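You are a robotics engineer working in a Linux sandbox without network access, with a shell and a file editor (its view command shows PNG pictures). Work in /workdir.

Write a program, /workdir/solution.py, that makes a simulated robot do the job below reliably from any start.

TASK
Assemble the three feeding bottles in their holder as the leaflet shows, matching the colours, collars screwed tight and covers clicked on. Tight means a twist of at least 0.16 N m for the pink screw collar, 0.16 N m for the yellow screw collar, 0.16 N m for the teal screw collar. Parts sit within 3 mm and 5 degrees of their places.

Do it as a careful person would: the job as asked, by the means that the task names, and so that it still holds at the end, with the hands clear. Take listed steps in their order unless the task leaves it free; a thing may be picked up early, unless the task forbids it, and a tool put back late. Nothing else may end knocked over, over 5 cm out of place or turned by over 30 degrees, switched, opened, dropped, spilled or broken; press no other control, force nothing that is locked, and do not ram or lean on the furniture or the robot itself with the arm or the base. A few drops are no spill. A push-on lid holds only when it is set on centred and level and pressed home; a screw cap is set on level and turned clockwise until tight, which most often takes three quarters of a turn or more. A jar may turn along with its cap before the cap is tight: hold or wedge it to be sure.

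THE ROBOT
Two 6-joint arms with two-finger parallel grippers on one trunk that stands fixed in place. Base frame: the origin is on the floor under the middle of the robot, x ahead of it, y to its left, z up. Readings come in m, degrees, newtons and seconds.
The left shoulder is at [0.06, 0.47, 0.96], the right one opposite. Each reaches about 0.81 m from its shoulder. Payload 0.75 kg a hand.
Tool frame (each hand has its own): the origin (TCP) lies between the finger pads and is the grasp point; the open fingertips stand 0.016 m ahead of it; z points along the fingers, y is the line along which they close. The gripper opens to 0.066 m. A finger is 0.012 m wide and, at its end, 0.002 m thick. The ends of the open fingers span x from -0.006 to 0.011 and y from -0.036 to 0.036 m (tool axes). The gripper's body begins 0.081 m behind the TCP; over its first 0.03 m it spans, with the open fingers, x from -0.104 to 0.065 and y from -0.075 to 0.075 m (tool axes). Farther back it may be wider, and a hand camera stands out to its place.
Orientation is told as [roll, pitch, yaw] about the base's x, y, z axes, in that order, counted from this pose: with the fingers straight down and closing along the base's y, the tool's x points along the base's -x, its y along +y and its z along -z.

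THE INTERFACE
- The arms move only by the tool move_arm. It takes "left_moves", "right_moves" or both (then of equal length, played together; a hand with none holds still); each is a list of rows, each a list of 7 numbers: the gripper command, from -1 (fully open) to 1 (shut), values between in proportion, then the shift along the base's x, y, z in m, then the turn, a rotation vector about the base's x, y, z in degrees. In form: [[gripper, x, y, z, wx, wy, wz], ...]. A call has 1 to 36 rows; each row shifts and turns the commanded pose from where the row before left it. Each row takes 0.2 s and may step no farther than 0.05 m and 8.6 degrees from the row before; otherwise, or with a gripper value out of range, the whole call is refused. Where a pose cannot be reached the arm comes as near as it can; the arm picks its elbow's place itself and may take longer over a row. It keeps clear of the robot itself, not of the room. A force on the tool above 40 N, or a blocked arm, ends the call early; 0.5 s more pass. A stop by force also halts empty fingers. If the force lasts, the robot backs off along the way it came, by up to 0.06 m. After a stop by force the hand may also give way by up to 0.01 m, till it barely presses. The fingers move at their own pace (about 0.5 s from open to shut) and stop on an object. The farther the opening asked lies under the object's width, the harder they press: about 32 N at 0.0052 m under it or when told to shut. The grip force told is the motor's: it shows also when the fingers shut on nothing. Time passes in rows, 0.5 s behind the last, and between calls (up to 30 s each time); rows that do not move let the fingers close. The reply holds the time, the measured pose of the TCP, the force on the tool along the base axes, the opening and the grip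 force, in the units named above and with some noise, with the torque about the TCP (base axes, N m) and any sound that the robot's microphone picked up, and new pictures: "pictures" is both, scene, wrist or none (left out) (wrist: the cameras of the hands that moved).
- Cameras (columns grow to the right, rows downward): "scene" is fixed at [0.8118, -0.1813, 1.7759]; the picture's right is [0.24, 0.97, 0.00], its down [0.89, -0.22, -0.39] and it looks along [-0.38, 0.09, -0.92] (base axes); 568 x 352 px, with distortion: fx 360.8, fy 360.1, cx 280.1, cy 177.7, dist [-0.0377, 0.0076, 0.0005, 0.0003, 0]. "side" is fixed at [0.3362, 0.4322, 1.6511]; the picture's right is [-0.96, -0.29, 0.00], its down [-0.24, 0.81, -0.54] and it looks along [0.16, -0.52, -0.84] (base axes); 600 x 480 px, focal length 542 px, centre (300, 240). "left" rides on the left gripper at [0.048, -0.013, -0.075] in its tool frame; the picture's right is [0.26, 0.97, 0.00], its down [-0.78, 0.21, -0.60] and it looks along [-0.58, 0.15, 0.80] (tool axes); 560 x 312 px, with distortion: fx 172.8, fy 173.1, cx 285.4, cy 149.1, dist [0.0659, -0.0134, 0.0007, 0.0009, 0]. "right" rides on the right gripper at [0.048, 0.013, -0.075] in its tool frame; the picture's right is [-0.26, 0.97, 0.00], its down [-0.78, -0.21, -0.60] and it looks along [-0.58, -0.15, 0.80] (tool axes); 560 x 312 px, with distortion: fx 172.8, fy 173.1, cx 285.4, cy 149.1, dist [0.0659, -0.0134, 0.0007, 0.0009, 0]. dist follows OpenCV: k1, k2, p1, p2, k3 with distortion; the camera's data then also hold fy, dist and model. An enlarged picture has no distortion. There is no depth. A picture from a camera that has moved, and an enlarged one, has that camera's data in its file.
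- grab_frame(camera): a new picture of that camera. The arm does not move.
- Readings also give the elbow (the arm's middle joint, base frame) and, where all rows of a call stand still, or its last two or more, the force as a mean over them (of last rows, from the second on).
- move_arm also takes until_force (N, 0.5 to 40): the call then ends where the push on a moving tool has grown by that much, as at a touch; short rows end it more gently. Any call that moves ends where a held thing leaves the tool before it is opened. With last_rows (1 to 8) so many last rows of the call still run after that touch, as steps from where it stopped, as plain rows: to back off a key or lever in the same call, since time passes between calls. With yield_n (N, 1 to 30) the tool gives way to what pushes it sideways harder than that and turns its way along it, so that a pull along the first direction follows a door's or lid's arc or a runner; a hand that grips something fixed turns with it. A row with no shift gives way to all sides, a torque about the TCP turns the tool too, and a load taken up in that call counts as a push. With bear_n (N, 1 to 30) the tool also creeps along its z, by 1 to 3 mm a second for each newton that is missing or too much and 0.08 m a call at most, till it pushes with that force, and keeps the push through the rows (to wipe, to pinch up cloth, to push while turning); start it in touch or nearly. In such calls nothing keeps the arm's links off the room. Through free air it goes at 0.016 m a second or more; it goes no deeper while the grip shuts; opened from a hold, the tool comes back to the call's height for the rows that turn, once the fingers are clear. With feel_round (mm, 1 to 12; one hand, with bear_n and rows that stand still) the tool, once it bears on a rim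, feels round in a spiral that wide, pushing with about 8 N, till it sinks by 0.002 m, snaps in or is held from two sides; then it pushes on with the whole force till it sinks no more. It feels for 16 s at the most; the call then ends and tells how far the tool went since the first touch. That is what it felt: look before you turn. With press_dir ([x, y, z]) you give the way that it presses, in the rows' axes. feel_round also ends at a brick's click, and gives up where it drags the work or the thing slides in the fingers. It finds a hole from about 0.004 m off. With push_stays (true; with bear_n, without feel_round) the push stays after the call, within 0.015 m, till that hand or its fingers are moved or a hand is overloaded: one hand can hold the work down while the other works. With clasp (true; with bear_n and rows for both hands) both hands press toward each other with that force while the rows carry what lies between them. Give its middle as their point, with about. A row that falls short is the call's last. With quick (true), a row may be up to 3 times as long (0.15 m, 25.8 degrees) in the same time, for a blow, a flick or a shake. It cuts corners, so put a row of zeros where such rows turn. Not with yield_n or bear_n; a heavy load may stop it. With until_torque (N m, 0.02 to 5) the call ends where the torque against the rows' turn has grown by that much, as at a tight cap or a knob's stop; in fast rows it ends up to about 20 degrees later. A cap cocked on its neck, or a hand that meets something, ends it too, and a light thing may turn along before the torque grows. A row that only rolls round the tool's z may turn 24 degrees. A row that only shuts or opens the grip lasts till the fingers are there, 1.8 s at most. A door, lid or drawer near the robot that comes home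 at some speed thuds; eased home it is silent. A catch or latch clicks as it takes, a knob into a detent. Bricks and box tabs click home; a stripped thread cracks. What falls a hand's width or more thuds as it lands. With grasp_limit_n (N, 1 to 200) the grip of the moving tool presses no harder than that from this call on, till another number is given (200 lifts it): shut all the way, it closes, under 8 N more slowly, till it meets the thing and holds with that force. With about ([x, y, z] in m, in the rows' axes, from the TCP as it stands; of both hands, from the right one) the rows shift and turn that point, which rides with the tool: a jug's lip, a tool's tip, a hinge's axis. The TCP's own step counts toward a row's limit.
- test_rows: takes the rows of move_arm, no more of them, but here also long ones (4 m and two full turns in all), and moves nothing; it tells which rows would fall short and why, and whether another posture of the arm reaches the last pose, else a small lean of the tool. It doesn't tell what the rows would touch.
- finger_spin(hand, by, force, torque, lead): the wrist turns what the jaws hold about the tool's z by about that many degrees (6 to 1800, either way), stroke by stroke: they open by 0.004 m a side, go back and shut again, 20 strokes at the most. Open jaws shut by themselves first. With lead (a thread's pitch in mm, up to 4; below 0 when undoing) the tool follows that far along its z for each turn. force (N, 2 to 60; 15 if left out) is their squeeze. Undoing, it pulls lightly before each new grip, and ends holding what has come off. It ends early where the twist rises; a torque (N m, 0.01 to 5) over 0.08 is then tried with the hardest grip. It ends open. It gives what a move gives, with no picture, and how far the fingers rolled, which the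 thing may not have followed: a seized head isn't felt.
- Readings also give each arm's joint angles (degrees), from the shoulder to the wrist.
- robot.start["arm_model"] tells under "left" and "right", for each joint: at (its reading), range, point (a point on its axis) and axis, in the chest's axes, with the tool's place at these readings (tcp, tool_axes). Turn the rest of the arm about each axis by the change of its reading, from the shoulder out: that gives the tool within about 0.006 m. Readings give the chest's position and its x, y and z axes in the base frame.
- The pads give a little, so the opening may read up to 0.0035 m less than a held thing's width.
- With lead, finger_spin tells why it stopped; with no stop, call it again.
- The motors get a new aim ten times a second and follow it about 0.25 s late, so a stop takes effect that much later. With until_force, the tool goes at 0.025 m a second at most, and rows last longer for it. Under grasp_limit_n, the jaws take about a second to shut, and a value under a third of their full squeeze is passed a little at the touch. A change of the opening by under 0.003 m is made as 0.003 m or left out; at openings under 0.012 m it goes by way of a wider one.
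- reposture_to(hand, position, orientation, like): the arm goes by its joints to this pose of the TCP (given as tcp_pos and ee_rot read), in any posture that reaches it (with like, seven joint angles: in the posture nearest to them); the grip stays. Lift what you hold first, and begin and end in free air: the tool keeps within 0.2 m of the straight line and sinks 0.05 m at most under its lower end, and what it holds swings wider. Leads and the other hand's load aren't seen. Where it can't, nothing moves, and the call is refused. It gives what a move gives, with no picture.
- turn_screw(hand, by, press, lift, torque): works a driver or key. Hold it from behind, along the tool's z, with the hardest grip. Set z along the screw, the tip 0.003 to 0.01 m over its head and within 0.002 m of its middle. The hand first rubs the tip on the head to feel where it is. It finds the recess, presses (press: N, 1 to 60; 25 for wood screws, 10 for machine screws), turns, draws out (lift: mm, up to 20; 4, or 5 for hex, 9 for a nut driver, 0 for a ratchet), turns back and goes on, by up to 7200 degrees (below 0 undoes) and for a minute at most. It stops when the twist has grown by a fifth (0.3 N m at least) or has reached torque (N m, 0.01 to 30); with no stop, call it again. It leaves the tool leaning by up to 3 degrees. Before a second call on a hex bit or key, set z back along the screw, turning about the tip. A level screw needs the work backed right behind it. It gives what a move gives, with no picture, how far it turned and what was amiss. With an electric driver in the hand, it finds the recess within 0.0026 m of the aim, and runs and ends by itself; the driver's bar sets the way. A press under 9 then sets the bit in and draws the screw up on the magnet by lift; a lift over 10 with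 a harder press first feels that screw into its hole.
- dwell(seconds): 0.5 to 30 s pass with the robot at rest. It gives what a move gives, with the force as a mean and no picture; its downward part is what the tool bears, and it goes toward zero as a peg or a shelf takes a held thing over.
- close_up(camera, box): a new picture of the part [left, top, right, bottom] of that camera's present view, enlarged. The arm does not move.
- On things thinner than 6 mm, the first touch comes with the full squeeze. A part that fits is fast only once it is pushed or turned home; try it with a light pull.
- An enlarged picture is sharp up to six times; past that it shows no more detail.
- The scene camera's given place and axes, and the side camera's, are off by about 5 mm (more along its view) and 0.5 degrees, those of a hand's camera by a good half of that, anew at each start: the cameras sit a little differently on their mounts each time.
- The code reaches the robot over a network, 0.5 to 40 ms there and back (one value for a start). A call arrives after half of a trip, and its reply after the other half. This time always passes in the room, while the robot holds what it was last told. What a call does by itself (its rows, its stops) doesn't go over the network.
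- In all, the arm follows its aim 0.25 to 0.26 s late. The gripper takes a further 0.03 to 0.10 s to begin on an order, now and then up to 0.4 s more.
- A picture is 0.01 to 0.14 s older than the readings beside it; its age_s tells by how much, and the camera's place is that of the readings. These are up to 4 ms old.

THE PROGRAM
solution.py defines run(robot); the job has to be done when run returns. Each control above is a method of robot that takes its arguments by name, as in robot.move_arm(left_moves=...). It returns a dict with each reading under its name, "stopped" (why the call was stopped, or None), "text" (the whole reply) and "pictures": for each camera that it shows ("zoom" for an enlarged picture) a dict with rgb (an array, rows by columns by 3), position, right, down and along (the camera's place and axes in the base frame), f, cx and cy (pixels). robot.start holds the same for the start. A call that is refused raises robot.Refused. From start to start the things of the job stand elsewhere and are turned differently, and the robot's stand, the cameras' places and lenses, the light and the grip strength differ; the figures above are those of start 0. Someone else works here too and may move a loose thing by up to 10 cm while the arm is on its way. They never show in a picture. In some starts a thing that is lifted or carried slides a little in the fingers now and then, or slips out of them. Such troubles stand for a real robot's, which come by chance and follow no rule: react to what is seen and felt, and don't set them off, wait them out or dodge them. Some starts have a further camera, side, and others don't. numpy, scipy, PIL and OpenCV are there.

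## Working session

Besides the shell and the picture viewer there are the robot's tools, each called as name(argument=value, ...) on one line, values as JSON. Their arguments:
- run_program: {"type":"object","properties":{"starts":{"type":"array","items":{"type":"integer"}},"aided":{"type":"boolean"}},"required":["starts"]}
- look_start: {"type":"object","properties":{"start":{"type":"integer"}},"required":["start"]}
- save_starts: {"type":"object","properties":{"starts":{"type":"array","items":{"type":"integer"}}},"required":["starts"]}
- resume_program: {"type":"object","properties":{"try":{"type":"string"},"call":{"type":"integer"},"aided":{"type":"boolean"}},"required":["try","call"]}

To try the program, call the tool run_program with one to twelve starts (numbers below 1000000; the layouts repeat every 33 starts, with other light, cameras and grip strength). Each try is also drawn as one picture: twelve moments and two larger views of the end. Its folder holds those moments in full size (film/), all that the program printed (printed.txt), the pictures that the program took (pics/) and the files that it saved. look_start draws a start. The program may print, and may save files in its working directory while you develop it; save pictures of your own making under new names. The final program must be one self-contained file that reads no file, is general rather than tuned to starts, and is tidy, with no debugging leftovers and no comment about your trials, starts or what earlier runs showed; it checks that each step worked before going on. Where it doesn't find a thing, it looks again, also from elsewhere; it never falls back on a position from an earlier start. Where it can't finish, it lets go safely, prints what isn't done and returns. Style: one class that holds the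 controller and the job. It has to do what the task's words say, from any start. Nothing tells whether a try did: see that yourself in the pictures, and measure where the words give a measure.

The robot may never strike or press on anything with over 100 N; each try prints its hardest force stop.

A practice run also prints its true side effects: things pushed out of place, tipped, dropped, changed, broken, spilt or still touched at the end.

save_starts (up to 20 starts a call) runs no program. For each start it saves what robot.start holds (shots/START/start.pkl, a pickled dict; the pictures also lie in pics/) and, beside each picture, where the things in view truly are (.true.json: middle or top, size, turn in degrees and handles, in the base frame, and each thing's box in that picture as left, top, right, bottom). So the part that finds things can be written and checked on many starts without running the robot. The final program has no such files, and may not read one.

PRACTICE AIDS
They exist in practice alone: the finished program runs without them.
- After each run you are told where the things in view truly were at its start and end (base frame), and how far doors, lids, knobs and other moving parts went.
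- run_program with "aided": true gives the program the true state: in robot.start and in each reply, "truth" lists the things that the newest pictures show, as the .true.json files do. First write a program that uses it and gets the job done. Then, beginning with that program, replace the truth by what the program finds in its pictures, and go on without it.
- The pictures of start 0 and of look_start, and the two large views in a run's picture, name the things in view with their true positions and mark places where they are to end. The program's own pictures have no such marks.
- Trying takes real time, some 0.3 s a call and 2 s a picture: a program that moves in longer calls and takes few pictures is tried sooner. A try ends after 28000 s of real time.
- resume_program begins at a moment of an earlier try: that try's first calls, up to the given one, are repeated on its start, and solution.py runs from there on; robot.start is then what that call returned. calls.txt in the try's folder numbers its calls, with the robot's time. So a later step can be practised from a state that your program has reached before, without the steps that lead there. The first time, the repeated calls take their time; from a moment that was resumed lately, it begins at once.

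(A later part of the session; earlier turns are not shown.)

View /workdir/dev/v/m.png

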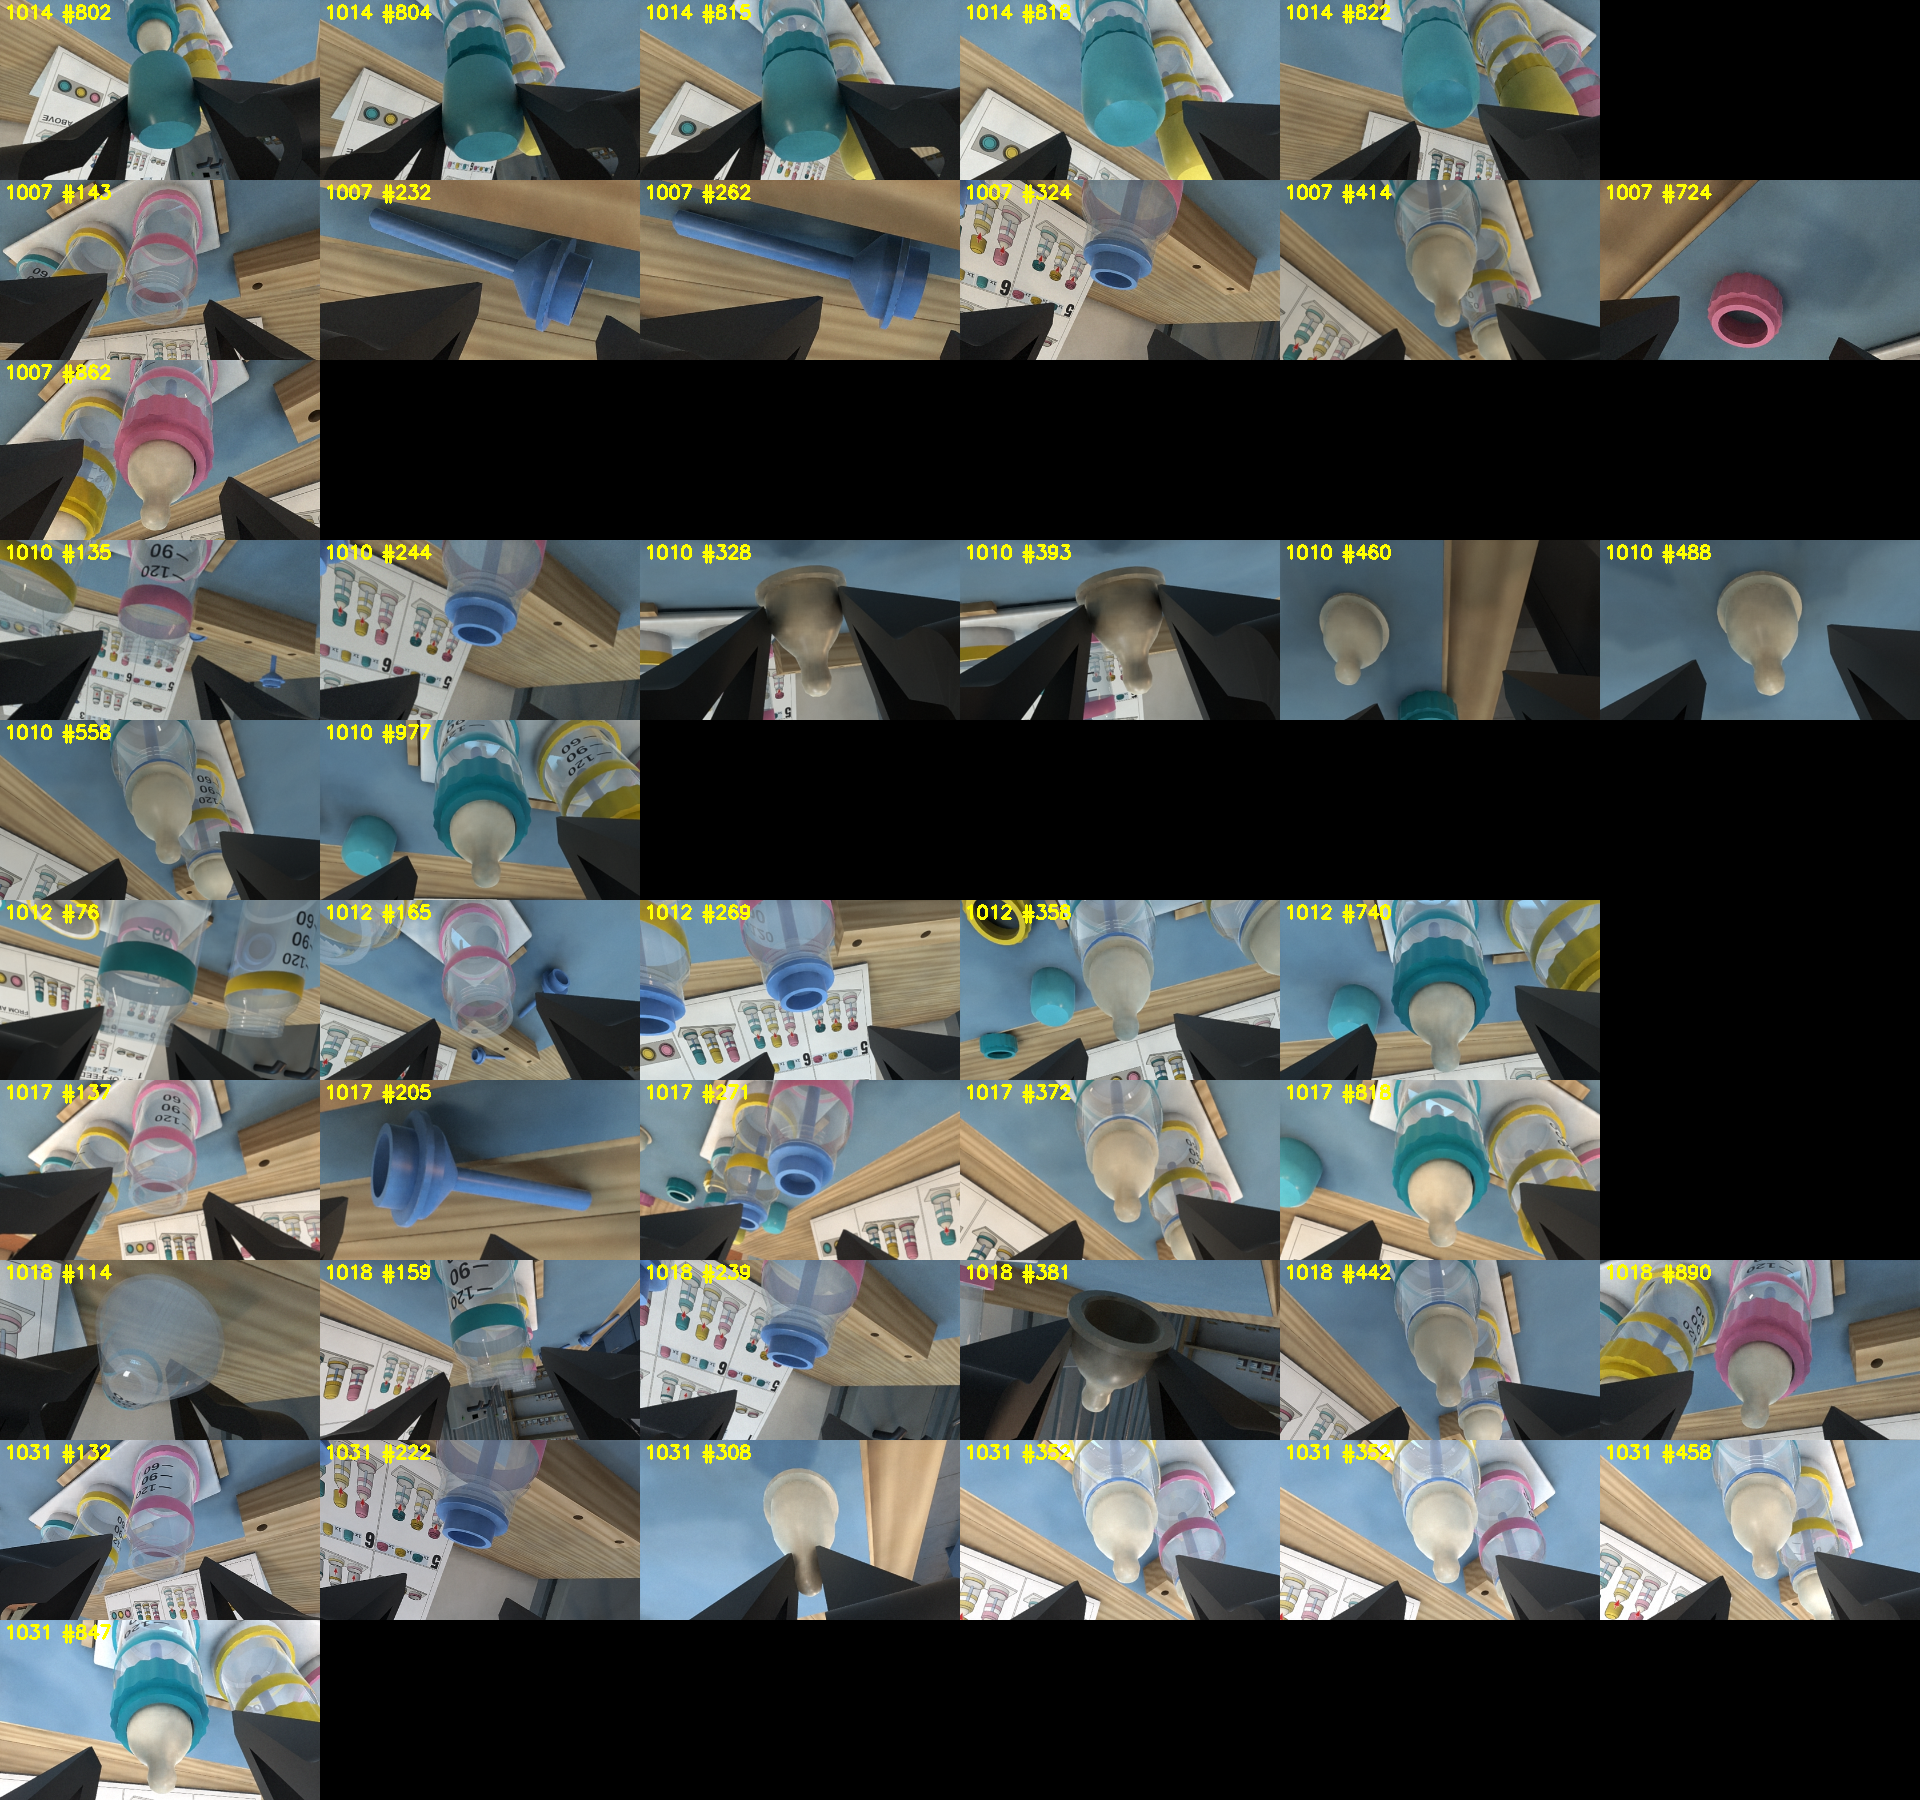

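```bash
cd /workdir; sed -n 1,32p solution.py; echo ...; grep -n "^class \|open(\|pickle\|imwrite\|imread\|np.load\|truth\|\.note(\|TODO\|print(" solution.py; echo ---; grep -n -i "trial\|start [0-9]\|run [0-9]\|earlier\|debug\|layout" solution.py; echo ---; cmp solution.py runs/033_start1031/solution.py && echo "identical to the version that was run"
```

```text
"""Assembles three feeding bottles in their holder: bottles, vent tubes, teats, screw collars and covers.

The parts are found by fitting their turned shapes to the pictures. Each arm is calibrated on the work board with its
own camera, and measures the part in its fingers together with the place that it is to go to.
"""

from functools import cache
from itertools import product
from types import SimpleNamespace as Record

import cv2
import numpy as np
from scipy.optimize import least_squares
from scipy.spatial.transform import Rotation

MM = 1e-3
DEG = np.pi / 180
UP = np.array([0.0, 0.0, 1.0])
HANDS = ("left", "right")
COLOURS = ("pink", "yellow", "teal")
STEPS = ("bottle", "tube", "teat", "collar", "cover")


# ---------------------------------------------------------------- geometry

def norm(v):
    return np.linalg.norm(v, axis=-1)


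def unit(v):
    v = np.asarray(v, float)
    return v / np.maximum(norm(v), 1e-12)[..., None]
...
1039:class BottleJob:
2151:                print(f"Trying again: {mishap}")
2175:                print(f"While drawing back: {mishap}")
2182:            print(f"Giving up: {mishap}")
2186:                print(f"Not done: the step '{kind}' of the {colour} bottle.")
2188:            print("All three bottles are assembled.")
---
---
identical to the version that was run
```

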